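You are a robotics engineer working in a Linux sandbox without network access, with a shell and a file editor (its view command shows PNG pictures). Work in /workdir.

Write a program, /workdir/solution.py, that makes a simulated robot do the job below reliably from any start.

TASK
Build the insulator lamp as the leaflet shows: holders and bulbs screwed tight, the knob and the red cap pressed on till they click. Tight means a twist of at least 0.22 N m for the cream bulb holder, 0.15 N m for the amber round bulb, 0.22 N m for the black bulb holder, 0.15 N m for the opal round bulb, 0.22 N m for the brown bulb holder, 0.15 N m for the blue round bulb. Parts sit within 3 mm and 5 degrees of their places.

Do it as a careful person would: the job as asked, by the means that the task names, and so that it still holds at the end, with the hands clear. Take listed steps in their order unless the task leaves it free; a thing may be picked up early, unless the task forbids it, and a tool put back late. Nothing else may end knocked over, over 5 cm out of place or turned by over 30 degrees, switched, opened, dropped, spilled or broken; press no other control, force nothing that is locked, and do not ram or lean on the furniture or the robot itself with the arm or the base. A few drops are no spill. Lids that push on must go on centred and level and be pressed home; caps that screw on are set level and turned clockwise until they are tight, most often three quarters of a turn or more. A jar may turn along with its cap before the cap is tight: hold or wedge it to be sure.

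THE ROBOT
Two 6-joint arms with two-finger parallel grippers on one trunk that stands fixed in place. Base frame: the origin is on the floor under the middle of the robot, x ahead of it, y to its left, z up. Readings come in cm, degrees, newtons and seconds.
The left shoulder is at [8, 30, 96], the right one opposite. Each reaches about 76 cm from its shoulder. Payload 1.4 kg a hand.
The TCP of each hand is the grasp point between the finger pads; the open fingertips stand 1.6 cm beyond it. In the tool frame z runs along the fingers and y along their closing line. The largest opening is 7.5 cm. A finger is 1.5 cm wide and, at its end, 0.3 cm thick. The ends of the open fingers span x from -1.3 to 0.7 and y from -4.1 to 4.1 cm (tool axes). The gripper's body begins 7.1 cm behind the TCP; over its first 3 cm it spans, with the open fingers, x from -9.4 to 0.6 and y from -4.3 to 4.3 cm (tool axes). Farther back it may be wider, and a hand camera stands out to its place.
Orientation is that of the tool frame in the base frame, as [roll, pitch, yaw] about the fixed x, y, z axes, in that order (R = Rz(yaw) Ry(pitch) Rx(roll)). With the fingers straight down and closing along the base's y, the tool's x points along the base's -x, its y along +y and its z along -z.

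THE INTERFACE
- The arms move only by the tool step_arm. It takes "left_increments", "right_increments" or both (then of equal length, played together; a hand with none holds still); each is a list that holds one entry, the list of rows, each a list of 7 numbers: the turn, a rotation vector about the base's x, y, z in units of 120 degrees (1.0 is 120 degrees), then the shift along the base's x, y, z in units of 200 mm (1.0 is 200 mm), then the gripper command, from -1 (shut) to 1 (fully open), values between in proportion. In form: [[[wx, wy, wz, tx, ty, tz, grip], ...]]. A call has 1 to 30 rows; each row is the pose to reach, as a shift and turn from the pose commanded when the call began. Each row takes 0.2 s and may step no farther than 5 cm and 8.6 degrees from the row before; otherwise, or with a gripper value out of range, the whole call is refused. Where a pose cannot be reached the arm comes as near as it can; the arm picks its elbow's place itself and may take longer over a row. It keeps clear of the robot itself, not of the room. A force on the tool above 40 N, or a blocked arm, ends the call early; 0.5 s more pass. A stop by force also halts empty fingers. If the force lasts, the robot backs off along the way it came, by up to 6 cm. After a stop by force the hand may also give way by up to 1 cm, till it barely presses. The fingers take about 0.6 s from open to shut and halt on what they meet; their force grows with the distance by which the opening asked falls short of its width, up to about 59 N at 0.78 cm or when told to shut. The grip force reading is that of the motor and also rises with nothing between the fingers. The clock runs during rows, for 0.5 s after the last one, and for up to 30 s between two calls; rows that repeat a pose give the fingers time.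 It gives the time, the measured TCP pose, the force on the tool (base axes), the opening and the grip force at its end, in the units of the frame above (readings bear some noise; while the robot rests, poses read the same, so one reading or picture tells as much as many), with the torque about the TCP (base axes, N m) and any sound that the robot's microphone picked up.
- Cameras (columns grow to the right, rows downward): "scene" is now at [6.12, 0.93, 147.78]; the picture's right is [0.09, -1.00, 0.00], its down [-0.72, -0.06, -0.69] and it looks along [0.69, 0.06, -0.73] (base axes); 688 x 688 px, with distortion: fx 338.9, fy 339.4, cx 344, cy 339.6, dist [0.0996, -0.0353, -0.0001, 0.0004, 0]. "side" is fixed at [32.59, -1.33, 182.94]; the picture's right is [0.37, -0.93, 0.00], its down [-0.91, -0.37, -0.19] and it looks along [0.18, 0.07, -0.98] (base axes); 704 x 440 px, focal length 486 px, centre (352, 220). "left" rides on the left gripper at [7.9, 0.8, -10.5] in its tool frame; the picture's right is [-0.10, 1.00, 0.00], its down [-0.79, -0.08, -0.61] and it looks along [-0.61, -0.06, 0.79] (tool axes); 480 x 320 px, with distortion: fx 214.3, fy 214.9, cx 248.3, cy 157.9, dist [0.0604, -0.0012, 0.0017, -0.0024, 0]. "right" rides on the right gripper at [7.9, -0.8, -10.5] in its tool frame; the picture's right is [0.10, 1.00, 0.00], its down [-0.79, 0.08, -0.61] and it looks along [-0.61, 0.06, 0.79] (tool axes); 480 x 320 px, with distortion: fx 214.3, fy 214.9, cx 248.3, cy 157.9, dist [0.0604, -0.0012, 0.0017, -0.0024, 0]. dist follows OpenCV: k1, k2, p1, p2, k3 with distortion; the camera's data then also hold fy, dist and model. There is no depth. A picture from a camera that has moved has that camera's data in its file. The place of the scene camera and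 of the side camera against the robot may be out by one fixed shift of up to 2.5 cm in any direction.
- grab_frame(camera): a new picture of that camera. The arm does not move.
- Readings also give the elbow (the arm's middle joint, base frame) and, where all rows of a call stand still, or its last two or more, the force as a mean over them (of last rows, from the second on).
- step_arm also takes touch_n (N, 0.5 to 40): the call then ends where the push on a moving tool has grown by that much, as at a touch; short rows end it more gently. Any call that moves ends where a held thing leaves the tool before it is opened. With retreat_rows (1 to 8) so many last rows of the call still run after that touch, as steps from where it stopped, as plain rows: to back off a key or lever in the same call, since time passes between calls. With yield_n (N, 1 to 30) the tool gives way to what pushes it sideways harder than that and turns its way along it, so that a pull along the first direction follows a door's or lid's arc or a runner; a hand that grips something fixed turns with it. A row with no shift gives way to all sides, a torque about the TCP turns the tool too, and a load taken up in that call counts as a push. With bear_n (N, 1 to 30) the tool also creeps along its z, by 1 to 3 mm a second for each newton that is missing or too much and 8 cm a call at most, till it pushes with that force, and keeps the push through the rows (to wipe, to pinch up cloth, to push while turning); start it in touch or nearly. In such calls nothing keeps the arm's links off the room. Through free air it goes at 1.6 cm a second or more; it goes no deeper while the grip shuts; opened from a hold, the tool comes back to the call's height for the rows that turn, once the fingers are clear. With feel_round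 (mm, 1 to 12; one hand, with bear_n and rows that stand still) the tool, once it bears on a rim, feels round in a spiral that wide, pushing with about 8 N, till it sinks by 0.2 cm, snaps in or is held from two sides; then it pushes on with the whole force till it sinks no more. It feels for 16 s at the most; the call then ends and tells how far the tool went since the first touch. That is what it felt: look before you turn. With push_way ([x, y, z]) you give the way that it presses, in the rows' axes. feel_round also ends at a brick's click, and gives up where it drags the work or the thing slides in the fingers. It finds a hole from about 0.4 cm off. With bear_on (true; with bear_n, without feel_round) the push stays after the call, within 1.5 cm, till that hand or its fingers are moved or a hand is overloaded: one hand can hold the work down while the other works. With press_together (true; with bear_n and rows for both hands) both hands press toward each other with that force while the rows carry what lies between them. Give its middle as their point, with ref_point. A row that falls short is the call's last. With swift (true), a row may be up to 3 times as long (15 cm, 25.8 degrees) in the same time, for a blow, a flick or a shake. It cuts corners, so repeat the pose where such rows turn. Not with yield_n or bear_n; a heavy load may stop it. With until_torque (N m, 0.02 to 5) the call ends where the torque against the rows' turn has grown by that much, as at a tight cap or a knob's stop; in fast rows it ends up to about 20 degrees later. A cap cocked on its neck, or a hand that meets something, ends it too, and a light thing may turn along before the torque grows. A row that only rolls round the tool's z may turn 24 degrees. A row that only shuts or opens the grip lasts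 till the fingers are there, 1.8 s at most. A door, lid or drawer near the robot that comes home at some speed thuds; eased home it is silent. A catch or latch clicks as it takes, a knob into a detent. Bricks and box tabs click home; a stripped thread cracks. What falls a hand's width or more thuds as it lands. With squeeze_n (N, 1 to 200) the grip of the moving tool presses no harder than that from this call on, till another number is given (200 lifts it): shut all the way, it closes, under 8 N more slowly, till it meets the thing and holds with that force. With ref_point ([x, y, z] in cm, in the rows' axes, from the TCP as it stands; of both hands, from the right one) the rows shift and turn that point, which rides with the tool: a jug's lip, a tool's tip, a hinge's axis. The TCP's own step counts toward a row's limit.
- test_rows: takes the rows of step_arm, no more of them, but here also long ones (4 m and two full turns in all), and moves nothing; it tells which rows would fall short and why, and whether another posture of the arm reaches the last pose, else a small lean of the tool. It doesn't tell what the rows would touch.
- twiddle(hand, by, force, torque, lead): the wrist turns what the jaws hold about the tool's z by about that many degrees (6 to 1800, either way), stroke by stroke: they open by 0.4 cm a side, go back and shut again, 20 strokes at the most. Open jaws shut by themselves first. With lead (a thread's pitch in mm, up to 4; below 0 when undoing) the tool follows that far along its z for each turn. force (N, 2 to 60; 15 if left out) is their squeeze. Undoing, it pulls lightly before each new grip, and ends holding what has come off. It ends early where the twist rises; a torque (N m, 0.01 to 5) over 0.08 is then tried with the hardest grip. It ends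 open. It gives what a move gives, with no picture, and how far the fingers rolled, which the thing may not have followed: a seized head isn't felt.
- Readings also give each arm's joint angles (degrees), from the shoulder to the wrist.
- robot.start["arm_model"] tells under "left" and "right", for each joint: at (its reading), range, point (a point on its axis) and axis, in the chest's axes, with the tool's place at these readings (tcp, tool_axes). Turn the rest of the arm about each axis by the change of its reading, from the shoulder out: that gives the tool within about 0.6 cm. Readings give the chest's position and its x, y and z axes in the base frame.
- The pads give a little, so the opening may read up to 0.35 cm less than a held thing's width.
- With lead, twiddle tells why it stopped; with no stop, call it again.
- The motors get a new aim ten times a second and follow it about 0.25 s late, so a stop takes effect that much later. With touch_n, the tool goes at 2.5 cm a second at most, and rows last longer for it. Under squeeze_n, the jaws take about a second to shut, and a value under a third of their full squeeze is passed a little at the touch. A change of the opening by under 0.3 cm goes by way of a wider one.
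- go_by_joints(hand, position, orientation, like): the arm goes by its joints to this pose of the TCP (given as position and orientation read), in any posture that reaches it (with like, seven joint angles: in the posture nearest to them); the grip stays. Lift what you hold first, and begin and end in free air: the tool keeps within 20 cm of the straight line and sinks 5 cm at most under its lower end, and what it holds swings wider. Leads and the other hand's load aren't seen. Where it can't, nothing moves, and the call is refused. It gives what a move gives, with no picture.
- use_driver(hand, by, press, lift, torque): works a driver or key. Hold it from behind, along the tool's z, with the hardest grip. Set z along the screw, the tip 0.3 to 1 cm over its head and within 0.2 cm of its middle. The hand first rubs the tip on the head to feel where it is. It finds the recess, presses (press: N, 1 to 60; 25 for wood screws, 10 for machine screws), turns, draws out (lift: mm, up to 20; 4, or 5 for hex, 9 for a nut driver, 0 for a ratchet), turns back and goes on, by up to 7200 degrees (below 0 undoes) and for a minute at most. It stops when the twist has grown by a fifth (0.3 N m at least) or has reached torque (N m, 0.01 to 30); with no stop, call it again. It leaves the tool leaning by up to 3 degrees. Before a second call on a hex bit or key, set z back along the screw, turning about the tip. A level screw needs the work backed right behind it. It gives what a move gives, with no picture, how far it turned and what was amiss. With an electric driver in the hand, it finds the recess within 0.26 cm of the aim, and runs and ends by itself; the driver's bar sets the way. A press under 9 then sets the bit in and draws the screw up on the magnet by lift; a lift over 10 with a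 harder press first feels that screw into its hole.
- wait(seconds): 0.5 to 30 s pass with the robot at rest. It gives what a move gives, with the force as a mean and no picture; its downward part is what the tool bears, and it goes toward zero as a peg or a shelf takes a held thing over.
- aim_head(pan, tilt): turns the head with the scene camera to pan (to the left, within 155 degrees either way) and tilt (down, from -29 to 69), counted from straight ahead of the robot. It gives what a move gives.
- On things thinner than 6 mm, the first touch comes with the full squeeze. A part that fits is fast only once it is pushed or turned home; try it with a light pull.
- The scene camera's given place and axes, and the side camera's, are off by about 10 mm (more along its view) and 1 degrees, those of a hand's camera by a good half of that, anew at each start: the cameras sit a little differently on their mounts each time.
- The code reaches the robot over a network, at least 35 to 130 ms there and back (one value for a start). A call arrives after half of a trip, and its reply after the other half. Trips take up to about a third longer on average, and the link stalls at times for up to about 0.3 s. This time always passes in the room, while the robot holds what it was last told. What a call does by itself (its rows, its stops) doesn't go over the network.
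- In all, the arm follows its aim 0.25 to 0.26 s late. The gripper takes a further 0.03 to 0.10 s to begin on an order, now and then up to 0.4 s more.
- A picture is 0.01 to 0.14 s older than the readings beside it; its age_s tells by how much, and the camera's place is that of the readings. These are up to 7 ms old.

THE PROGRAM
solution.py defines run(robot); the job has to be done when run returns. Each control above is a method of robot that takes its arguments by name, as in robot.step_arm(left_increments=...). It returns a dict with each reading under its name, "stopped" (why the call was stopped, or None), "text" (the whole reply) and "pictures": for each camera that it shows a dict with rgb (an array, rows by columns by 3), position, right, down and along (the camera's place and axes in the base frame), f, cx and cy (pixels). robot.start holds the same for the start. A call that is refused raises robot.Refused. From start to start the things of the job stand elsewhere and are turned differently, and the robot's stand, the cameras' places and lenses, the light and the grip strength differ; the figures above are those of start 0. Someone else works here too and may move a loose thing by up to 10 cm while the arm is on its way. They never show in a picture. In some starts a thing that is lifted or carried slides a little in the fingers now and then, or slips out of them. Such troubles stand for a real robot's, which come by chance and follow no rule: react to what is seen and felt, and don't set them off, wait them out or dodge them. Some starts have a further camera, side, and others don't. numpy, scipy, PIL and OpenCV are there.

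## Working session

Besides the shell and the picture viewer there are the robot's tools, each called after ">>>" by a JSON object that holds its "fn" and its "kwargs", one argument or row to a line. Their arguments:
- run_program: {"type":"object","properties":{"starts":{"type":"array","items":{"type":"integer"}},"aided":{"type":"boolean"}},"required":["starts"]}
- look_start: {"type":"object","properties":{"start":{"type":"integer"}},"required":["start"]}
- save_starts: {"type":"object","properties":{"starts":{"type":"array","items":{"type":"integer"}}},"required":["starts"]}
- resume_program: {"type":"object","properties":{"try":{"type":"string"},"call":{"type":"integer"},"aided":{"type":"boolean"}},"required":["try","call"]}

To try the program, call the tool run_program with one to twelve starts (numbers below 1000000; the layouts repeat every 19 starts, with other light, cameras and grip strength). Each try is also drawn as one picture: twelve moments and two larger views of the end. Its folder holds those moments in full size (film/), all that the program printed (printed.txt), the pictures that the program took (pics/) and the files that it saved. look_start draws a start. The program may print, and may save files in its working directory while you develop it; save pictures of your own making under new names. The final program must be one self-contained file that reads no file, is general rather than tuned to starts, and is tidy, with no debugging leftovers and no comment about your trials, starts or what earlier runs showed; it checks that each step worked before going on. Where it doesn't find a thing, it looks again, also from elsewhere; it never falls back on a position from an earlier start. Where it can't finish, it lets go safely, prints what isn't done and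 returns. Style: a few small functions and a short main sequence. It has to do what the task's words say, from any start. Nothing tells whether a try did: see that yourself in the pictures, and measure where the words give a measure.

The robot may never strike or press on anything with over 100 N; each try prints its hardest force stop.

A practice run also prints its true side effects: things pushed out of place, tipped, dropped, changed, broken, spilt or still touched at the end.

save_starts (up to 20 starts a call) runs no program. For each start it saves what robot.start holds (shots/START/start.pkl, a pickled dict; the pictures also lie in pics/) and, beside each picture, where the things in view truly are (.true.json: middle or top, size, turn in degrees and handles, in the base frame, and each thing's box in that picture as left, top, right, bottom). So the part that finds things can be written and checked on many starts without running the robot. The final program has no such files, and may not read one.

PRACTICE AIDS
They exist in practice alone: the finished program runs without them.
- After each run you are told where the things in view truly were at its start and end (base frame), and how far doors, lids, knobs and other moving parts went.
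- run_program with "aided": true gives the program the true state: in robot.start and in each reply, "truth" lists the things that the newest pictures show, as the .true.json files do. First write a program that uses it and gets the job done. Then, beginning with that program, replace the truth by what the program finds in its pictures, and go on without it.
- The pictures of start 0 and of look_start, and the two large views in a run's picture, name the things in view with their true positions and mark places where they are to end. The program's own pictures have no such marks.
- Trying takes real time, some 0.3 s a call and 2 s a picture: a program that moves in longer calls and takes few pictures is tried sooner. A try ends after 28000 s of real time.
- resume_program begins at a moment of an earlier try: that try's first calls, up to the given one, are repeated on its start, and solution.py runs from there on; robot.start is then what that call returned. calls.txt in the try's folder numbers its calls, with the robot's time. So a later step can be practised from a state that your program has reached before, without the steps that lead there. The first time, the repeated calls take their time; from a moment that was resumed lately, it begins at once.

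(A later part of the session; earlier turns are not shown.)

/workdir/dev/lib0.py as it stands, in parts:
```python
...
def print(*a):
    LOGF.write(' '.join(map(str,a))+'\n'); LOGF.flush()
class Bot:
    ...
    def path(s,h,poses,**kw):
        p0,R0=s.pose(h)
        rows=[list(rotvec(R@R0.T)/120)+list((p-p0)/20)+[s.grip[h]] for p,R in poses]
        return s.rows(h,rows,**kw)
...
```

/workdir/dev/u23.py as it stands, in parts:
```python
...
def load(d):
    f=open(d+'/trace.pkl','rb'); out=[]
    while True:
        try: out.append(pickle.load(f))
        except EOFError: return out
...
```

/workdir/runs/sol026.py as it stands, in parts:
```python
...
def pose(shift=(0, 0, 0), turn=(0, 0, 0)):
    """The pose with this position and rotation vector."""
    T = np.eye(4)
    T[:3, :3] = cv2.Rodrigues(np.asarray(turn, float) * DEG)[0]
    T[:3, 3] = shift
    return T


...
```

>>> {"fn": "run_program", "kwargs": {
  "starts": [200,201,202,203,204,205,206,207,208,209,210,211],
  "aided": false
}}

```text
start 200: the program ran to its end; ended at 1941 s after 1139 calls; force stops 0; side effects: none; picture: runs/026_start200/film.png
truly, at the start (base frame, cm): oak lamp base middle [41.0, 18.0, 81.5], turned -87.0 degrees; brass cup middle [21.6, 27.2, 74.6], turned -46.0 degrees; brown insulator middle [51.6, 49.1, 75.8], turned -103.0 degrees; brass cup middle [24.7, 16.9, 74.6], turned 62.0 degrees; white insulator middle [46.1, 42.1, 75.8], turned 84.0 degrees; steel collar middle [31.0, 38.0, 74.7], turned 58.0 degrees; green insulator middle [54.5, 16.0, 75.8], turned 74.0 degrees; brass cup middle [25.2, 51.5, 74.6], turned 41.0 degrees; copper sleeve middle [31.2, 7.2, 75.4], turned 177.0 degrees; white insulator middle [42.4, 51.3, 75.8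], turned 170.0 degrees; cream bulb holder middle [23.5, -15.1, 76.5], turned 33.0 degrees; amber round bulb middle [63.6, -11.3, 77.8], turned -33.0 degrees; black bulb holder middle [33.0, -4.6, 76.5], turned 41.0 degrees; opal round bulb middle [38.2, -22.7, 77.8], turned -93.0 degrees; brown bulb holder middle [26.4, -22.1, 76.5], turned -176.0 degrees; blue round bulb middle [54.1, -3.5, 77.8], turned -79.0 degrees
truly, at the end (base frame, cm): oak lamp base middle [42.3, 14.6, 81.5], turned -93.0 degrees; brass cup middle [44.2, 24.6, 78.8], turned 7.0 degrees; brown insulator middle [44.2, 24.6, 81.2], turned -134.0 degrees; brass cup middle [43.6, 14.4, 78.8], turned -1.0 degrees; white insulator middle [43.7, 14.6, 81.2], turned 44.0 degrees; steel collar middle [43.7, 14.5, 83.7], turned -7.0 degrees; green insulator middle [43.7, 14.4, 86.2], turned 122.0 degrees; brass cup middle [43.2, 4.3, 78.8], turned 24.0 degrees; copper sleeve middle [43.2, 4.2, 80.8], turned 165.0 degrees; white insulator middle [43.2, 4.3, 84.0], turned 104.0 degrees; cream bulb holder middle [44.2, 24.7, 85.5], turned 154.0 degrees; amber round bulb middle [44.2, 24.7, 89.0], turned -151.0 degrees; black bulb holder middle [43.7, 14.5, 90.5], turned 74.0 degrees; opal round bulb middle [43.7, 14.5, 94.0], turned 141.0 degrees; brown bulb holder middle [43.2, 4.3, 88.3], turned -156.0 degrees; blue round bulb middle [43.2, 4.3, 91.8], turned 132.0 degrees
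Trouble: the base did not get to its place
Trouble: the base did not get to its place
Trouble: the base did not get to its place
Trouble: the base did not get to its place
Trouble: the base is not quite back in its place
Trouble: the base is not where it was
The lamp is built.

start 201: the program ran to its end; ended at 1846 s after 1098 calls; force stops 0; side effects: none; picture: runs/026_start201/film.png
truly, at the start (base frame, cm): oak lamp base middle [53.0, 10.0, 81.5], turned -90.0 degrees; brass cup middle [64.5, 39.6, 74.6], turned -101.0 degrees; brown insulator middle [41.9, 18.2, 75.8], turned -59.0 degrees; brass cup middle [49.1, 33.5, 74.6], turned 158.0 degrees; white insulator middle [41.7, 29.7, 75.8], turned -5.0 degrees; steel collar middle [51.5, 46.8, 74.7], turned 55.0 degrees; green insulator middle [65.2, 26.7, 75.8], turned 157.0 degrees; brass cup middle [30.1, 3.0, 74.6], turned -20.0 degrees; copper sleeve middle [62.4, 16.9, 75.4], turned 3.0 degrees; white insulator middle [67.3, 47.6, 75.8], turned 50.0 degrees; cream bulb holder middle [35.1, -29.4, 76.5], turned -81.0 degrees; amber round bulb middle [65.3, -15.7, 77.8], turned 125.0 degrees; black bulb holder middle [38.0, -22.2, 76.5], turned 47.0 degrees; opal round bulb middle [70.6, -25.9, 77.8], turned -79.0 degrees; brown bulb holder middle [60.0, -37.6, 76.5], turned -126.0 degrees; blue round bulb middle [41.7, -14.6, 77.8], turned 149.0 degrees
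truly, at the end (base frame, cm): oak lamp base middle [53.0, 10.0, 81.5], turned -90.0 degrees; brass cup middle [54.4, 10.1, 78.8], turned -139.0 degrees; brown insulator middle [54.5, 20.2, 81.2], turned -50.0 degrees; brass cup middle [54.3, -0.2, 78.8], turned 129.0 degrees; white insulator middle [54.4, 10.0, 81.2], turned -33.0 degrees; steel collar middle [54.5, 9.9, 83.7], turned 20.0 degrees; green insulator middle [54.5, 10.0, 86.2], turned 145.0 degrees; brass cup middle [54.5, 20.2, 78.8], turned 28.0 degrees; copper sleeve middle [54.4, -0.2, 80.8], turned -34.0 degrees; white insulator middle [54.5, -0.2, 84.0], turned 5.0 degrees; cream bulb holder middle [54.4, 20.2, 85.5], turned -38.0 degrees; amber round bulb middle [54.4, 20.2, 89.0], turned 27.0 degrees; black bulb holder middle [54.4, 10.0, 90.5], turned 26.0 degrees; opal round bulb middle [54.4, 10.0, 94.0], turned 125.0 degrees; brown bulb holder middle [54.4, -0.2, 88.3], turned -93.0 degrees; blue round bulb middle [54.4, -0.2, 91.8], turned -11.0 degrees
Trouble: the base is not where it was
Trouble: the brass cup is not between the fingers
The lamp is built.

start 202: the program ran to its end; ended at 1965 s after 1200 calls; force stops 1, the hardest at 40 N; side effects: none; picture: runs/026_start202/film.png
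truly, at the start (base frame, cm): oak lamp base middle [53.4, 4.8, 81.5], turned -91.0 degrees; brass cup middle [41.3, 19.4, 74.6], turned -83.0 degrees; brown insulator middle [44.7, 30.7, 75.8], turned -1.0 degrees; brass cup middle [50.5, 39.5, 74.6], turned 122.0 degrees; white insulator middle [62.2, 42.4, 75.8], turned -74.0 degrees; steel collar middle [63.5, 2.1, 74.7], turned 17.0 degrees; green insulator middle [35.3, 43.2, 75.8], turned -47.0 degrees; brass cup middle [53.6, 27.2, 74.6], turned -100.0 degrees; copper sleeve middle [34.3, 1.9, 75.4], turned 152.0 degrees; white insulator middle [60.4, 33.6, 75.8], turned 171.0 degrees; cream bulb holder middle [34.1, -16.4, 76.5], turned -153.0 degrees; amber round bulb middle [45.7, -19.9, 77.8], turned -11.0 degrees; black bulb holder middle [38.6, -26.7, 76.5], turned 88.0 degrees; opal round bulb middle [33.2, -35.3, 77.8], turned -179.0 degrees; brown bulb holder middle [41.1, -0.9, 76.5], turned 171.0 degrees; blue round bulb middle [66.9, -12.9, 77.8], turned -82.0 degrees
truly, at the end (base frame, cm): oak lamp base middle [53.6, 5.6, 81.5], turned -87.0 degrees; brass cup middle [55.5, -4.5, 78.8], turned -96.0 degrees; brown insulator middle [54.5, 15.9, 81.2], turned -6.0 degrees; brass cup middle [54.4, 15.9, 78.8], turned 105.0 degrees; white insulator middle [55.1, 5.6, 81.2], turned -113.0 degrees; steel collar middle [55.1, 5.7, 83.7], turned -28.0 degrees; green insulator middle [55.1, 5.7, 86.2], turned -98.0 degrees; brass cup middle [55.1, 5.7, 78.8], turned -86.0 degrees; copper sleeve middle [55.5, -4.4, 80.8], turned 128.0 degrees; white insulator middle [55.5, -4.5, 84.0], turned 143.0 degrees; cream bulb holder middle [54.5, 15.9, 85.5], turned -130.0 degrees; amber round bulb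 middle [54.5, 15.9, 89.0], turned -140.0 degrees; black bulb holder middle [55.0, 5.7, 90.5], turned 140.0 degrees; opal round bulb middle [55.0, 5.7, 94.0], turned 130.0 degrees; brown bulb holder middle [55.5, -4.5, 88.3], turned 138.0 degrees; blue round bulb middle [55.5, -4.5, 91.8], turned 125.0 degrees
Trouble: the brass cup is not between the fingers
Trouble: stopped in row 1 (left hand): the force on the tool passed its limit at 40 N (the readings are from after the stop); the commanded pose is now the measured one
Trouble: the white insulator slipped out of the fingers
The lamp is built.

start 203: the program ran to its end; ended at 1821 s after 1153 calls; force stops 0; side effects: none; picture: runs/026_start203/film.png
truly, at the start (base frame, cm): oak lamp base middle [58.0, 5.0, 81.5], turned -90.0 degrees; brass cup middle [58.1, 25.0, 74.6], turned -78.0 degrees; brown insulator middle [42.7, 27.6, 75.8], turned -116.0 degrees; brass cup middle [53.9, 42.9, 74.6], turned -115.0 degrees; white insulator middle [51.0, 29.2, 75.8], turned -98.0 degrees; steel collar middle [42.6, 3.9, 74.7], turned 1.0 degrees; green insulator middle [42.7, 18.2, 75.8], turned 143.0 degrees; brass cup middle [38.3, 35.3, 74.6], turned 166.0 degrees; copper sleeve middle [40.3, -5.7, 75.4], turned -138.0 degrees; white insulator middle [58.4, 32.4, 75.8], turned 115.0 degrees; cream bulb holder middle [43.5, -11.6, 76.5], turned -168.0 degrees; amber round bulb middle [46.6, -31.8, 77.8], turned -50.0 degrees; black bulb holder middle [72.6, -0.8, 76.5], turned -137.0 degrees; opal round bulb middle [73.8, -17.1, 77.8], turned 81.0 degrees; brown bulb holder middle [39.0, -36.4, 76.5], turned 38.0 degrees; blue round bulb middle [48.3, -23.2, 77.8], turned 5.0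 degrees
truly, at the end (base frame, cm): oak lamp base middle [58.0, 5.7, 81.5], turned -90.0 degrees; brass cup middle [59.4, -4.5, 78.8], turned -45.0 degrees; brown insulator middle [59.4, 15.8, 81.2], turned -127.0 degrees; brass cup middle [59.4, 15.9, 78.8], turned -145.0 degrees; white insulator middle [59.5, 5.6, 81.2], turned -125.0 degrees; steel collar middle [59.4, 5.7, 83.7], turned -51.0 degrees; green insulator middle [59.4, 5.6, 86.2], turned 137.0 degrees; brass cup middle [59.3, 5.6, 78.8], turned 174.0 degrees; copper sleeve middle [59.4, -4.6, 80.8], turned -143.0 degrees; white insulator middle [59.4, -4.6, 84.0], turned 79.0 degrees; cream bulb holder middle [59.3, 15.9, 85.5], turned -155.0 degrees; amber round bulb middle [59.3, 15.9, 89.0], turned -177.0 degrees; black bulb holder middle [59.4, 5.7, 90.5], turned -150.0 degrees; opal round bulb middle [59.4, 5.7, 94.0], turned -98.0 degrees; brown bulb holder middle [59.4, -4.5, 88.3], turned 47.0 degrees; blue round bulb middle [59.4, -4.5, 91.8], turned -143.0 degrees
The lamp is built.

start 204: the program ran to its end; ended at 1724 s after 1099 calls; force stops 0; side effects: none; picture: runs/026_start204/film.png
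truly, at the start (base frame, cm): oak lamp base middle [55.1, -5.8, 81.5], turned -91.0 degrees; brass cup middle [64.7, 28.4, 74.6], turned 156.0 degrees; brown insulator middle [34.7, 35.1, 75.8], turned 59.0 degrees; brass cup middle [36.8, 11.6, 74.6], turned 90.0 degrees; white insulator middle [55.0, 23.5, 75.8], turned 29.0 degrees; steel collar middle [36.6, -5.8, 74.7], turned 22.0 degrees; green insulator middle [38.5, 4.1, 75.8], turned -99.0 degrees; brass cup middle [43.6, -27.6, 74.6], turned -83.0 degrees; copper sleeve middle [44.4, 20.3, 75.4], turned -119.0 degrees; white insulator middle [61.0, 16.4, 75.8], turned -2.0 degrees; cream bulb holder middle [61.2, -50.7, 76.5], turned -25.0 degrees; amber round bulb middle [43.0, -44.3, 77.8], turned -18.0 degrees; black bulb holder middle [69.7, -34.8, 76.5], turned -78.0 degrees; opal round bulb middle [35.7, -47.0, 77.8], turned 18.0 degrees; brown bulb holder middle [38.7, -14.6, 76.5], turned -28.0 degrees; blue round bulb middle [52.7, -52.7, 77.8], turned 45.0 degrees
truly, at the end (base frame, cm): oak lamp base middle [55.1, -5.8, 81.5], turned -91.0 degrees; brass cup middle [56.5, -5.8, 78.8], turned 112.0 degrees; brown insulator middle [56.7, 4.4, 81.2], turned 76.0 degrees; brass cup middle [56.7, 4.5, 78.8], turned 96.0 degrees; white insulator middle [56.6, -5.9, 81.2], turned -1.0 degrees; steel collar middle [56.6, -5.8, 83.7], turned 16.0 degrees; green insulator middle [56.6, -5.9, 86.2], turned -119.0 degrees; brass cup middle [56.4, -16.0, 78.8], turned -87.0 degrees; copper sleeve middle [56.4, -16.0, 80.8], turned -152.0 degrees; white insulator middle [56.4, -16.0, 84.0], turned -27.0 degrees; cream bulb holder middle [56.7, 4.4, 85.5], turned 58.0 degrees; amber round bulb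 middle [56.7, 4.4, 89.0], turned -66.0 degrees; black bulb holder middle [56.5, -5.8, 90.5], turned -73.0 degrees; opal round bulb middle [56.5, -5.8, 94.0], turned -91.0 degrees; brown bulb holder middle [56.3, -16.0, 88.3], turned -65.0 degrees; blue round bulb middle [56.3, -16.0, 91.8], turned -77.0 degrees
The lamp is built.

start 205: the program ran to its end; ended at 1753 s after 1103 calls; force stops 0; side effects: none; picture: runs/026_start205/film.png
truly, at the start (base frame, cm): oak lamp base middle [56.7, 0.4, 81.5], turned -80.0 degrees; brass cup middle [34.4, 20.0, 74.6], turned 75.0 degrees; brown insulator middle [50.7, 25.8, 75.8], turned -124.0 degrees; brass cup middle [35.1, 39.4, 74.6], turned 159.0 degrees; white insulator middle [60.2, 27.2, 75.8], turned -170.0 degrees; steel collar middle [34.2, -9.1, 74.7], turned 102.0 degrees; green insulator middle [37.7, 10.5, 75.8], turned -164.0 degrees; brass cup middle [43.5, 23.9, 74.6], turned 4.0 degrees; copper sleeve middle [41.6, -5.7, 75.4], turned 74.0 degrees; white insulator middle [46.8, 39.6, 75.8], turned 176.0 degrees; cream bulb holder middle [41.6, -11.2, 76.5], turned -117.0 degrees; amber round bulb middle [44.0, -40.0, 77.8], turned 59.0 degrees; black bulb holder middle [38.4, -25.8, 76.5], turned -159.0 degrees; opal round bulb middle [70.5, -23.9, 77.8], turned 126.0 degrees; brown bulb holder middle [40.7, -18.2, 76.5], turned 140.0 degrees; blue round bulb middle [32.1, -1.4, 77.8], turned 46.0 degrees
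truly, at the end (base frame, cm): oak lamp base middle [56.7, 0.4, 81.5], turned -80.0 degrees; brass cup middle [59.8, -9.4, 78.8], turned 2.0 degrees; brown insulator middle [56.4, 10.6, 81.2], turned -140.0 degrees; brass cup middle [58.1, 0.6, 78.8], turned 163.0 degrees; white insulator middle [58.1, 0.7, 81.2], turned 161.0 degrees; steel collar middle [58.1, 0.5, 83.7], turned 94.0 degrees; green insulator middle [58.1, 0.5, 86.2], turned -159.0 degrees; brass cup middle [56.4, 10.6, 78.8], turned -5.0 degrees; copper sleeve middle [59.8, -9.5, 80.8], turned 149.0 degrees; white insulator middle [59.8, -9.5, 84.0], turned 133.0 degrees; cream bulb holder middle [56.3, 10.6, 85.5], turned -77.0 degrees; amber round bulb middle [56.3, 10.6, 89.0], turned -13.0 degrees; black bulb holder middle [58.1, 0.6, 90.5], turned 144.0 degrees; opal round bulb middle [58.1, 0.6, 94.0], turned -14.0 degrees; brown bulb holder middle [59.8, -9.5, 88.3], turned 117.0 degrees; blue round bulb middle [59.8, -9.5, 91.8], turned -151.0 degrees
Trouble: the brass cup is not between the fingers
The lamp is built.

start 206: the program ran to its end; ended at 1759 s after 1088 calls; force stops 0; side effects: none; picture: runs/026_start206/film.png
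truly, at the start (base frame, cm): oak lamp base middle [52.8, -1.0, 81.5], turned -87.0 degrees; brass cup middle [46.2, 27.7, 74.6], turned 178.0 degrees; brown insulator middle [37.5, 11.0, 75.8], turned -30.0 degrees; brass cup middle [33.4, 33.6, 74.6], turned -26.0 degrees; white insulator middle [43.7, 20.9, 75.8], turned 107.0 degrees; steel collar middle [35.1, 24.9, 74.7], turned 62.0 degrees; green insulator middle [68.3, 33.1, 75.8], turned 86.0 degrees; brass cup middle [54.5, 29.4, 74.6], turned 0.0 degrees; copper sleeve middle [40.0, -2.4, 75.4], turned -104.0 degrees; white insulator middle [61.1, 21.9, 75.8], turned -133.0 degrees; cream bulb holder middle [45.1, -28.6, 76.5], turned -2.0 degrees; amber round bulb middle [65.7, -47.5, 77.8], turned -7.0 degrees; black bulb holder middle [35.2, -35.4, 76.5], turned -134.0 degrees; opal round bulb middle [33.3, -18.1, 77.8], turned -15.0 degrees; brown bulb holder middle [41.1, -18.8, 76.5], turned 133.0 degrees; blue round bulb middle [42.1, -43.4, 77.8], turned -134.0 degrees
truly, at the end (base frame, cm): oak lamp base middle [52.7, -1.0, 81.5], turned -86.0 degrees; brass cup middle [54.0, -0.9, 78.8], turned -161.0 degrees; brown insulator middle [53.6, 9.2, 81.2], turned -24.0 degrees; brass cup middle [54.7, -11.0, 78.8], turned -133.0 degrees; white insulator middle [54.2, -1.0, 81.2], turned 86.0 degrees; steel collar middle [54.2, -1.0, 83.7], turned 33.0 degrees; green insulator middle [54.2, -0.9, 86.2], turned 53.0 degrees; brass cup middle [53.5, 9.2, 78.8], turned -20.0 degrees; copper sleeve middle [54.7, -11.0, 80.8], turned -117.0 degrees; white insulator middle [54.8, -11.1, 84.0], turned -146.0 degrees; cream bulb holder middle [53.5, 9.3, 85.5], turned 13.0 degrees; amber round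 bulb middle [53.5, 9.3, 89.0], turned -123.0 degrees; black bulb holder middle [54.1, -0.9, 90.5], turned -177.0 degrees; opal round bulb middle [54.1, -0.9, 94.0], turned -151.0 degrees; brown bulb holder middle [54.8, -11.1, 88.3], turned 37.0 degrees; blue round bulb middle [54.8, -11.1, 91.8], turned 108.0 degrees
The lamp is built.

start 207: the program ran to its end; ended at 1798 s after 1072 calls; force stops 0; side effects: none; picture: runs/026_start207/film.png
truly, at the start (base frame, cm): oak lamp base middle [51.3, 12.7, 81.5], turned -88.0 degrees; brass cup middle [37.5, 28.6, 74.6], turned 172.0 degrees; brown insulator middle [37.7, 43.2, 75.8], turned 106.0 degrees; brass cup middle [28.8, 33.0, 74.6], turned 94.0 degrees; white insulator middle [47.0, 33.3, 75.8], turned -25.0 degrees; steel collar middle [31.2, -15.6, 74.7], turned 165.0 degrees; green insulator middle [40.3, 15.1, 75.8], turned -137.0 degrees; brass cup middle [31.5, 21.0, 74.6], turned 37.0 degrees; copper sleeve middle [33.0, 10.1, 75.4], turned 125.0 degrees; white insulator middle [52.4, 45.2, 75.8], turned -91.0 degrees; cream bulb holder middle [38.1, -24.3, 76.5], turned -103.0 degrees; amber round bulb middle [29.5, -25.7, 77.8], turned -175.0 degrees; black bulb holder middle [45.3, -38.8, 76.5], turned 179.0 degrees; opal round bulb middle [50.8, -26.6, 77.8], turned 135.0 degrees; brown bulb holder middle [23.9, -5.2, 76.5], turned 97.0 degrees; blue round bulb middle [58.2, -11.6, 77.8], turned 108.0 degrees
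truly, at the end (base frame, cm): oak lamp base middle [51.3, 12.7, 81.5], turned -88.0 degrees; brass cup middle [52.3, 22.9, 78.8], turned 166.0 degrees; brown insulator middle [52.4, 22.9, 81.2], turned 74.0 degrees; brass cup middle [52.7, 12.9, 78.8], turned -17.0 degrees; white insulator middle [53.0, 2.5, 84.0], turned -51.0 degrees; steel collar middle [52.6, 12.8, 83.7], turned -83.0 degrees; green insulator middle [52.7, 12.8, 86.2], turned -131.0 degrees; brass cup middle [52.9, 2.6, 78.8], turned 61.0 degrees; copper sleeve middle [53.0, 2.6, 80.8], turned 135.0 degrees; white insulator middle [52.7, 12.9, 81.2], turned -134.0 degrees; cream bulb holder middle [52.4, 23.0, 85.5], turned -57.0 degrees; amber round bulb middle [52.4, 23.0, 89.0], turned 78.0 degrees; black bulb holder middle [52.7, 12.8, 90.5], turned -153.0 degrees; opal round bulb middle [52.7, 12.8, 94.0], turned 13.0 degrees; brown bulb holder middle [53.0, 2.6, 88.3], turned -179.0 degrees; blue round bulb middle [53.0, 2.6, 91.8], turned -42.0 degrees
Trouble: the brass cup is not between the fingers
Trouble: the brass cup is not between the fingers
Trouble: the steel collar is not between the fingers
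Trouble: the opal bulb is not between the fingers
Trouble: the opal bulb is not between the fingers
Trouble: the opal bulb is not between the fingers
The lamp is built.

start 208: the program ran to its end; ended at 1771 s after 1063 calls; force stops 0; side effects: none; picture: runs/026_start208/film.png
truly, at the start (base frame, cm): oak lamp base middle [51.1, 8.4, 81.5], turned 90.0 degrees; brass cup middle [29.6, 24.3, 74.6], turned 11.0 degrees; brown insulator middle [38.7, 26.8, 75.8], turned -146.0 degrees; brass cup middle [56.2, 29.2, 74.6], turned 163.0 degrees; white insulator middle [33.1, 40.3, 75.8], turned 91.0 degrees; steel collar middle [29.5, 17.7, 74.7], turned 40.0 degrees; green insulator middle [40.4, 18.9, 75.8], turned 23.0 degrees; brass cup middle [57.0, 38.5, 74.6], turned 171.0 degrees; copper sleeve middle [26.4, -8.7, 75.4], turned -55.0 degrees; white insulator middle [47.4, 39.8, 75.8], turned 120.0 degrees; cream bulb holder middle [38.3, -0.9, 76.5], turned 159.0 degrees; amber round bulb middle [58.1, -21.0, 77.8], turned 62.0 degrees; black bulb holder middle [33.5, -22.7, 76.5], turned -128.0 degrees; opal round bulb middle [59.1, -39.9, 77.8], turned -142.0 degrees; brown bulb holder middle [29.4, -14.5, 76.5], turned -109.0 degrees; blue round bulb middle [33.2, -29.5, 77.8], turned -179.0 degrees
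truly, at the end (base frame, cm): oak lamp base middle [51.1, 8.4, 81.5], turned 90.0 degrees; brass cup middle [49.8, 18.6, 78.8], turned 70.0 degrees; brown insulator middle [49.7, -1.9, 81.2], turned 179.0 degrees; brass cup middle [49.7, 8.3, 78.8], turned 150.0 degrees; white insulator middle [49.7, 18.7, 84.0], turned 36.0 degrees; green insulator middle [49.7, 8.4, 86.2], turned 9.0 degrees; brass cup middle [49.7, -1.8, 78.8], turned 125.0 degrees; copper sleeve middle [49.7, 18.6, 80.8], turned 2.0 degrees; white insulator middle [49.7, 8.3, 81.2], turned 79.0 degrees; cream bulb holder middle [49.7, -1.8, 85.5], turned 131.0 degrees; amber round bulb middle [49.7, -1.8, 89.0], turned -80.0 degrees; black bulb holder middle [49.7, 8.4, 90.5], turned -106.0 degrees; opal round bulb middle [49.7, 8.4, 94.0], turned 106.0 degrees; brown bulb holder middle [49.7, 18.6, 88.3], turned -82.0 degrees; blue round bulb middle [49.7, 18.6, 91.8], turned 71.0 degrees; black dimmer knob middle [54.9, 13.6, 79.3], turned 121.0 degrees
The lamp is built.

start 209: the program ran to its end; ended at 1808 s after 1148 calls; force stops 0; side effects: none; picture: runs/026_start209/film.png
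truly, at the start (base frame, cm): oak lamp base middle [63.0, 10.0, 81.5], turned -90.0 degrees; brass cup middle [51.0, 30.6, 74.6], turned -140.0 degrees; brown insulator middle [67.3, 35.2, 75.8], turned 162.0 degrees; brass cup middle [69.5, 43.8, 74.6], turned -47.0 degrees; white insulator middle [49.6, 38.3, 75.8], turned -20.0 degrees; steel collar middle [58.7, 31.6, 74.7], turned -174.0 degrees; green insulator middle [44.6, 18.4, 75.8], turned 46.0 degrees; brass cup middle [52.2, 8.2, 74.6], turned 177.0 degrees; copper sleeve middle [43.1, -0.6, 75.4], turned 101.0 degrees; white insulator middle [59.0, 40.6, 75.8], turned -106.0 degrees; cream bulb holder middle [42.8, -25.1, 76.5], turned 86.0 degrees; amber round bulb middle [55.9, -28.5, 77.8], turned -86.0 degrees; black bulb holder middle [43.1, 4.6, 76.5], turned 96.0 degrees; opal round bulb middle [50.8, 0.9, 77.8], turned -87.0 degrees; brown bulb holder middle [51.2, -18.1, 76.5], turned -125.0 degrees; blue round bulb middle [75.2, -10.2, 77.8], turned -70.0 degrees
truly, at the end (base frame, cm): oak lamp base middle [63.0, 10.0, 81.5], turned -90.0 degrees; brass cup middle [64.5, 20.2, 78.8], turned -162.0 degrees; brown insulator middle [64.4, 20.3, 81.2], turned 148.0 degrees; brass cup middle [64.5, 10.0, 78.8], turned -74.0 degrees; white insulator middle [64.5, 10.0, 81.2], turned -50.0 degrees; steel collar middle [64.4, 10.0, 83.7], turned 160.0 degrees; green insulator middle [64.4, 10.0, 86.2], turned 43.0 degrees; brass cup middle [64.5, -0.2, 78.8], turned 149.0 degrees; copper sleeve middle [64.5, -0.2, 80.8], turned 72.0 degrees; white insulator middle [64.4, -0.2, 84.0], turned -150.0 degrees; cream bulb holder middle [64.4, 20.2, 85.5], turned 92.0 degrees; amber round bulb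 middle [64.4, 20.2, 89.0], turned 127.0 degrees; black bulb holder middle [64.4, 10.0, 90.5], turned 81.0 degrees; opal round bulb middle [64.4, 10.0, 94.0], turned -152.0 degrees; brown bulb holder middle [64.4, -0.2, 88.3], turned -138.0 degrees; blue round bulb middle [64.4, -0.2, 91.8], turned 138.0 degrees
Trouble: the opal bulb is not where it was
The lamp is built.

start 210: the program ran to its end; ended at 1657 s after 984 calls; force stops 0; side effects: none; picture: runs/026_start210/film.png
truly, at the start (base frame, cm): oak lamp base middle [48.3, -1.6, 81.5], turned 91.0 degrees; brass cup middle [29.6, 38.2, 74.6], turned -121.0 degrees; brown insulator middle [40.4, 36.3, 75.8], turned -99.0 degrees; brass cup middle [52.3, 26.8, 74.6], turned 7.0 degrees; white insulator middle [21.8, 39.8, 75.8], turned -94.0 degrees; steel collar middle [35.3, -7.7, 74.7], turned 27.0 degrees; green insulator middle [27.2, 20.9, 75.8], turned -88.0 degrees; brass cup middle [24.5, 3.6, 74.6], turned 52.0 degrees; copper sleeve middle [30.2, -31.1, 75.4], turned -96.0 degrees; white insulator middle [43.0, 22.0, 75.8], turned -147.0 degrees; cream bulb holder middle [24.1, -28.7, 76.5], turned -92.0 degrees; amber round bulb middle [30.6, -14.3, 77.8], turned -48.0 degrees; black bulb holder middle [31.7, -0.8, 76.5], turned -103.0 degrees; opal round bulb middle [52.6, -27.4, 77.8], turned 35.0 degrees; brown bulb holder middle [27.7, -41.4, 76.5], turned 129.0 degrees; blue round bulb middle [36.1, -37.0, 77.8], turned -145.0 degrees
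truly, at the end (base frame, cm): oak lamp base middle [48.3, -1.6, 81.5], turned 91.0 degrees; brass cup middle [46.7, 8.5, 78.8], turned -109.0 degrees; brown insulator middle [47.2, -11.9, 81.2], turned -152.0 degrees; brass cup middle [47.2, -11.9, 78.8], turned -29.0 degrees; white insulator middle [46.7, 8.5, 84.0], turned -45.0 degrees; steel collar middle [47.0, -1.6, 83.7], turned 37.0 degrees; green insulator middle [47.0, -1.6, 86.2], turned -125.0 degrees; brass cup middle [46.9, -1.7, 78.8], turned 135.0 degrees; copper sleeve middle [46.6, 8.6, 80.8], turned -120.0 degrees; white insulator middle [46.9, -1.6, 81.2], turned -171.0 degrees; cream bulb holder middle [47.2, -11.8, 85.5], turned 158.0 degrees; amber round bulb middle [47.2, -11.8, 89.0], turned 112.0 degrees; black bulb holder middle [46.9, -1.6, 90.5], turned -143.0 degrees; opal round bulb middle [46.9, -1.6, 94.0], turned -98.0 degrees; brown bulb holder middle [46.7, 8.6, 88.3], turned 101.0 degrees; blue round bulb middle [46.7, 8.6, 91.8], turned 24.0 degrees
The lamp is built.

start 211: the program ran to its end; ended at 1625 s after 1027 calls; force stops 0; side effects: none; picture: runs/026_start211/film.png
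truly, at the start (base frame, cm): oak lamp base middle [56.2, 10.8, 81.5], turned -94.0 degrees; brass cup middle [61.3, 32.7, 74.6], turned -15.0 degrees; brown insulator middle [37.2, 42.6, 75.8], turned -173.0 degrees; brass cup middle [40.9, 20.0, 74.6], turned 71.0 degrees; white insulator middle [53.4, 46.5, 75.8], turned -121.0 degrees; steel collar middle [30.9, -5.7, 74.7], turned 142.0 degrees; green insulator middle [35.0, 27.4, 75.8], turned -112.0 degrees; brass cup middle [39.4, 12.6, 74.6], turned 12.0 degrees; copper sleeve middle [41.1, 26.5, 75.4], turned -37.0 degrees; white insulator middle [50.1, 35.7, 75.8], turned 174.0 degrees; cream bulb holder middle [41.2, -21.1, 76.5], turned -88.0 degrees; amber round bulb middle [34.0, -25.0, 77.8], turned 27.0 degrees; black bulb holder middle [38.5, -5.6, 76.5], turned -7.0 degrees; opal round bulb middle [45.6, -11.5, 77.8], turned 148.0 degrees; brown bulb holder middle [51.2, -37.4, 76.5], turned -121.0 degrees; blue round bulb middle [67.4, -11.7, 77.8], turned 153.0 degrees
truly, at the end (base frame, cm): oak lamp base middle [56.2, 10.8, 81.5], turned -94.0 degrees; brass cup middle [56.9, 0.5, 78.8], turned -60.0 degrees; brown insulator middle [58.4, 20.8, 81.2], turned 160.0 degrees; brass cup middle [57.7, 10.7, 78.8], turned 6.0 degrees; white insulator middle [56.9, 0.5, 84.0], turned -167.0 degrees; steel collar middle [57.7, 10.7, 83.7], turned 174.0 degrees; green insulator middle [57.7, 10.6, 86.2], turned -76.0 degrees; brass cup middle [58.4, 20.9, 78.8], turned 31.0 degrees; copper sleeve middle [56.9, 0.6, 80.8], turned -57.0 degrees; white insulator middle [57.6, 10.7, 81.2], turned 151.0 degrees; cream bulb holder middle [58.4, 20.9, 85.5], turned -68.0 degrees; amber round bulb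 middle [58.4, 20.9, 89.0], turned -83.0 degrees; black bulb holder middle [57.6, 10.7, 90.5], turned -7.0 degrees; opal round bulb middle [57.6, 10.7, 94.0], turned 10.0 degrees; brown bulb holder middle [56.9, 0.6, 88.3], turned -105.0 degrees; blue round bulb middle [56.9, 0.6, 91.8], turned -2.0 degrees
The lamp is built.
```

```bash
cd /workdir
ls runs/026_start202 runs/026_start202/film; ls runs/026_start202/pics | tail -5; ls runs/026_start202/pics | wc -l; head -5 runs/026_start202/calls.txt | cut -c1-300; grep -c . runs/026_start202/calls.txt; for s in 200 201 202 203 204 205 206 207 208 209 210 211; do echo $s leant $(grep -c -i "leant" runs/026_start$s/calls.txt) stopped $(grep -i "stopped" runs/026_start$s/calls.txt | grep -vc torque); done
```

```text
runs/026_start202:
calls.txt
film
film.png
pics
printed.txt
solution.py

runs/026_start202/film:
00_0s.png
01_68s.png
02_124s.png
03_190s.png
04_307s.png
05_457s.png
06_726s.png
07_943s.png
08_1161s.png
09_1356s.png
10_1671s.png
11_1965s.png
984_left.png
991_left.json
991_left.png
998_left.json
998_left.png
514
1 3.4 s step_arm
2 7.4 s step_arm
3 8.5 s aim_head
4 8.6 s grab_frame
5 28.2 s step_arm
1200
200 leant 0 stopped 0
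201 leant 0 stopped 0
202 leant 0 stopped 0
203 leant 0 stopped 0
204 leant 0 stopped 0
205 leant 0 stopped 0
206 leant 0 stopped 0
207 leant 0 stopped 0
208 leant 0 stopped 0
209 leant 0 stopped 0
210 leant 0 stopped 0
211 leant 0 stopped 0
```

View /workdir/runs/026_start202/film.png

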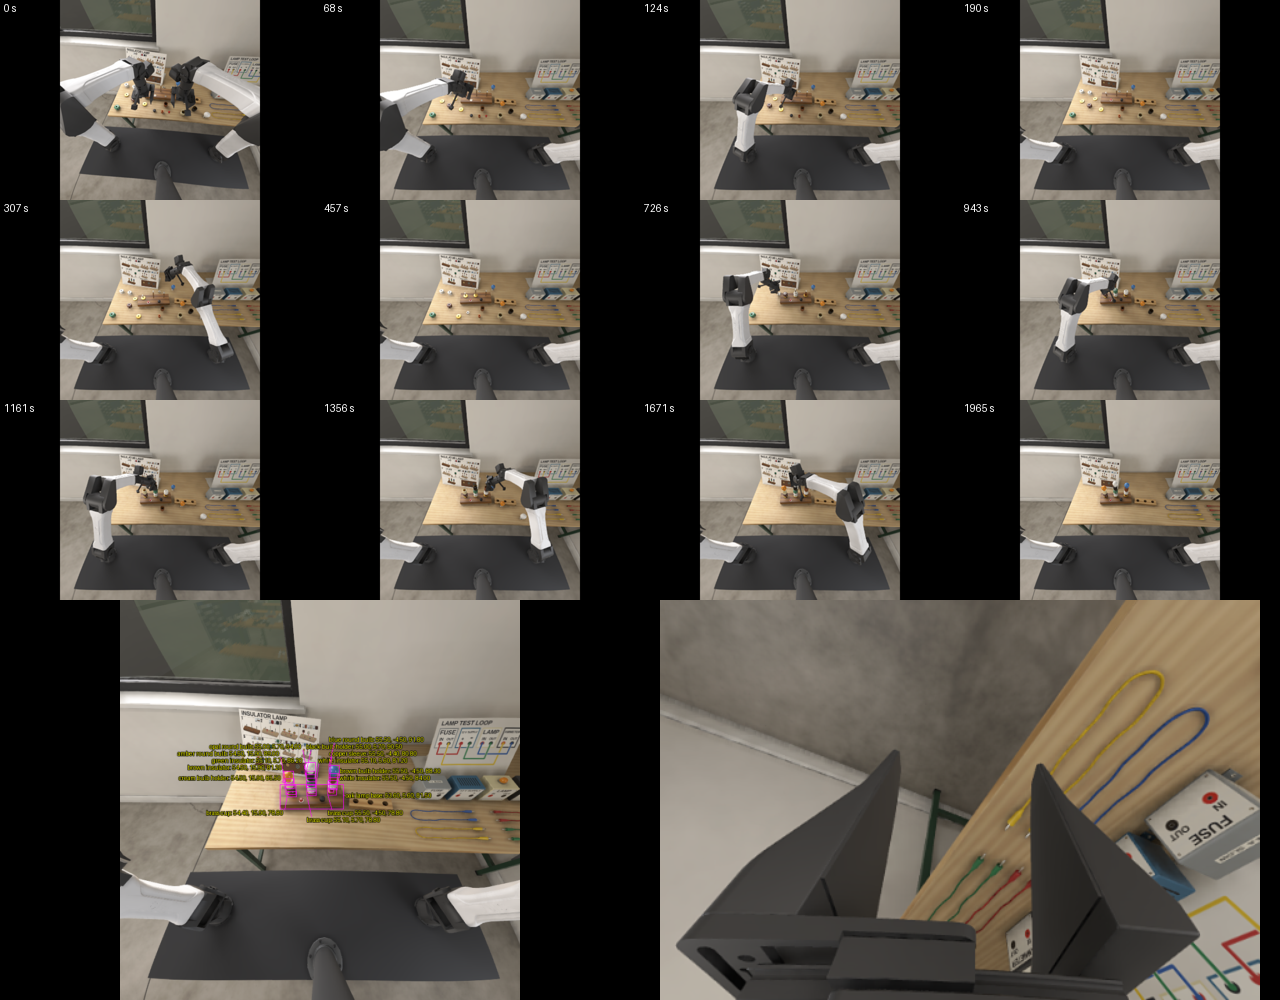

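```bash
cd /workdir && cat > dev/u32.py <<'E'
import sys,glob,json,os,cv2,numpy as np
run=sys.argv[1]; B=dict(zip(range(200,212),[(42.3,14.6),(53,10),(53.6,5.6),(58,5.7),(55.1,-5.8),(56.7,.4),(52.7,-1),(51.3,12.7),(51.1,8.4),(63,10),(48.3,-1.6),(56.2,10.8)]))
tiles=[]
for s,b in B.items():
    d=f'runs/{run}_start{s}'; im=cv2.imread(sorted(glob.glob(d+'/film/*.png'))[-1])
    js=sorted(glob.glob(d+'/pics/*_scene.json'),key=lambda f:int(os.path.basename(f).split('_')[0]))[-1]; c=json.load(open(js))
    p=np.array([*b,84])-c['position']; x,y,z=(p@c[k] for k in('right','down','along')); k=im.shape[1]/688
    u,v=int((c['cx']+c['f']*x/z)*k),int((c['cy']+c['f']*y/z)*k); r=int(58*k)
    t=cv2.resize(im[v-r:v+r,u-int(r*1.2):u+int(r*1.2)],(420,350),interpolation=cv2.INTER_CUBIC); cv2.putText(t,str(s),(5,22),0,.8,(0,0,255),2); tiles.append(t)
cv2.imwrite('/tmp/ends.png',np.vstack([np.hstack(tiles[i:i+4]) for i in(0,4,8)]))
E
python dev/u32.py 026
```

```text
(no output)
```

View /tmp/ends.png

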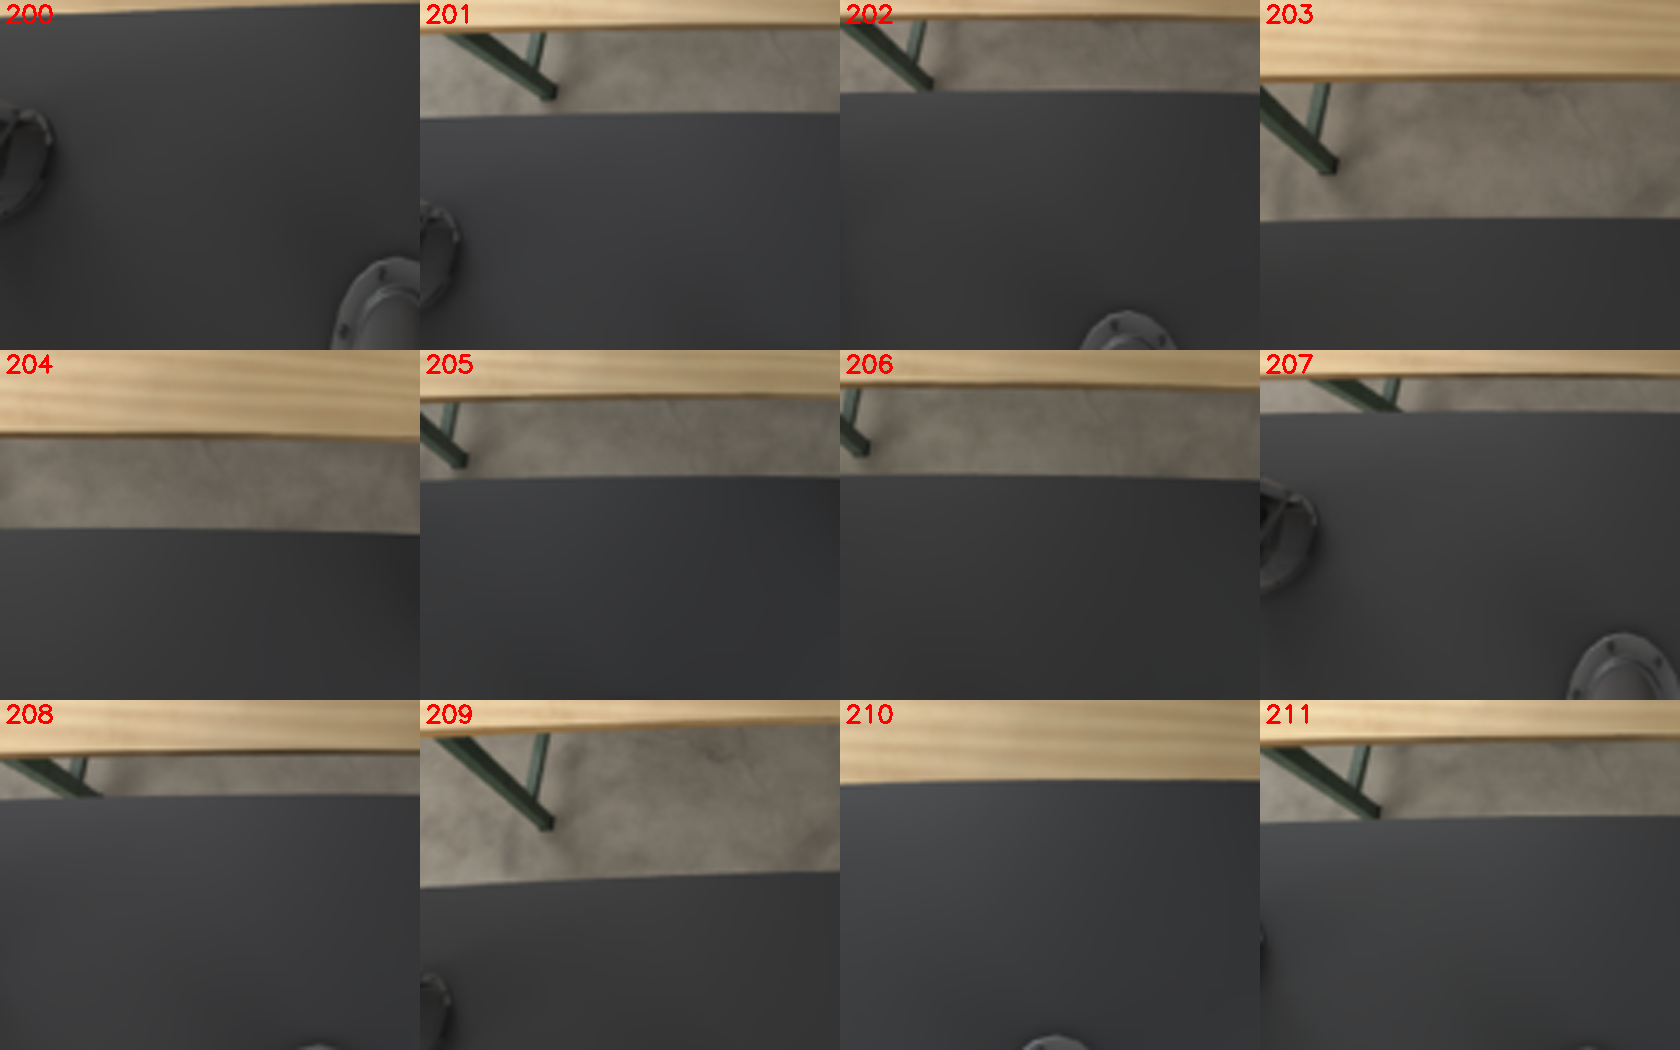

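```bash
cd /workdir && python - <<'E'
import cv2,glob,json
im=cv2.imread(sorted(glob.glob('runs/026_start202/film/*.png'))[-1]); print(im.shape)
f=sorted(glob.glob('runs/026_start202/pics/*_scene.json')); print(f); print(json.load(open(f[-1])))
E
sed -i 's#k=im.shape\[1\]/688#k=im.shape[0]/688; ox=(im.shape[1]-im.shape[0])/2#; s#int((c\[.cx.\]+c\[.f.\]\*x/z)\*k)#int((c["cx"]+c["f"]*x/z)*k+ox)#' dev/u32.py; python dev/u32.py 026
```

```text
(400, 640, 3)
['runs/026_start202/pics/000_scene.json', 'runs/026_start202/pics/005_scene.json', 'runs/026_start202/pics/040_scene.json', 'runs/026_start202/pics/123_scene.json', 'runs/026_start202/pics/173_scene.json', 'runs/026_start202/pics/229_scene.json', 'runs/026_start202/pics/256_scene.json', 'runs/026_start202/pics/359_scene.json']
{'position': [4.75, 0.01, 146.12], 'right': [0.0014, -1.0, 0.0], 'down': [-0.8286, -0.0011, -0.5599], 'along': [0.5599, 0.0008, -0.8286], 'f': 287.4, 'cx': 344.0, 'cy': 339.6, 'fy': 287.9, 'dist': [0.0996, -0.0353, -0.0001, 0.0004, 0], 'model': 'radial', 'age_s': 0.034}
```

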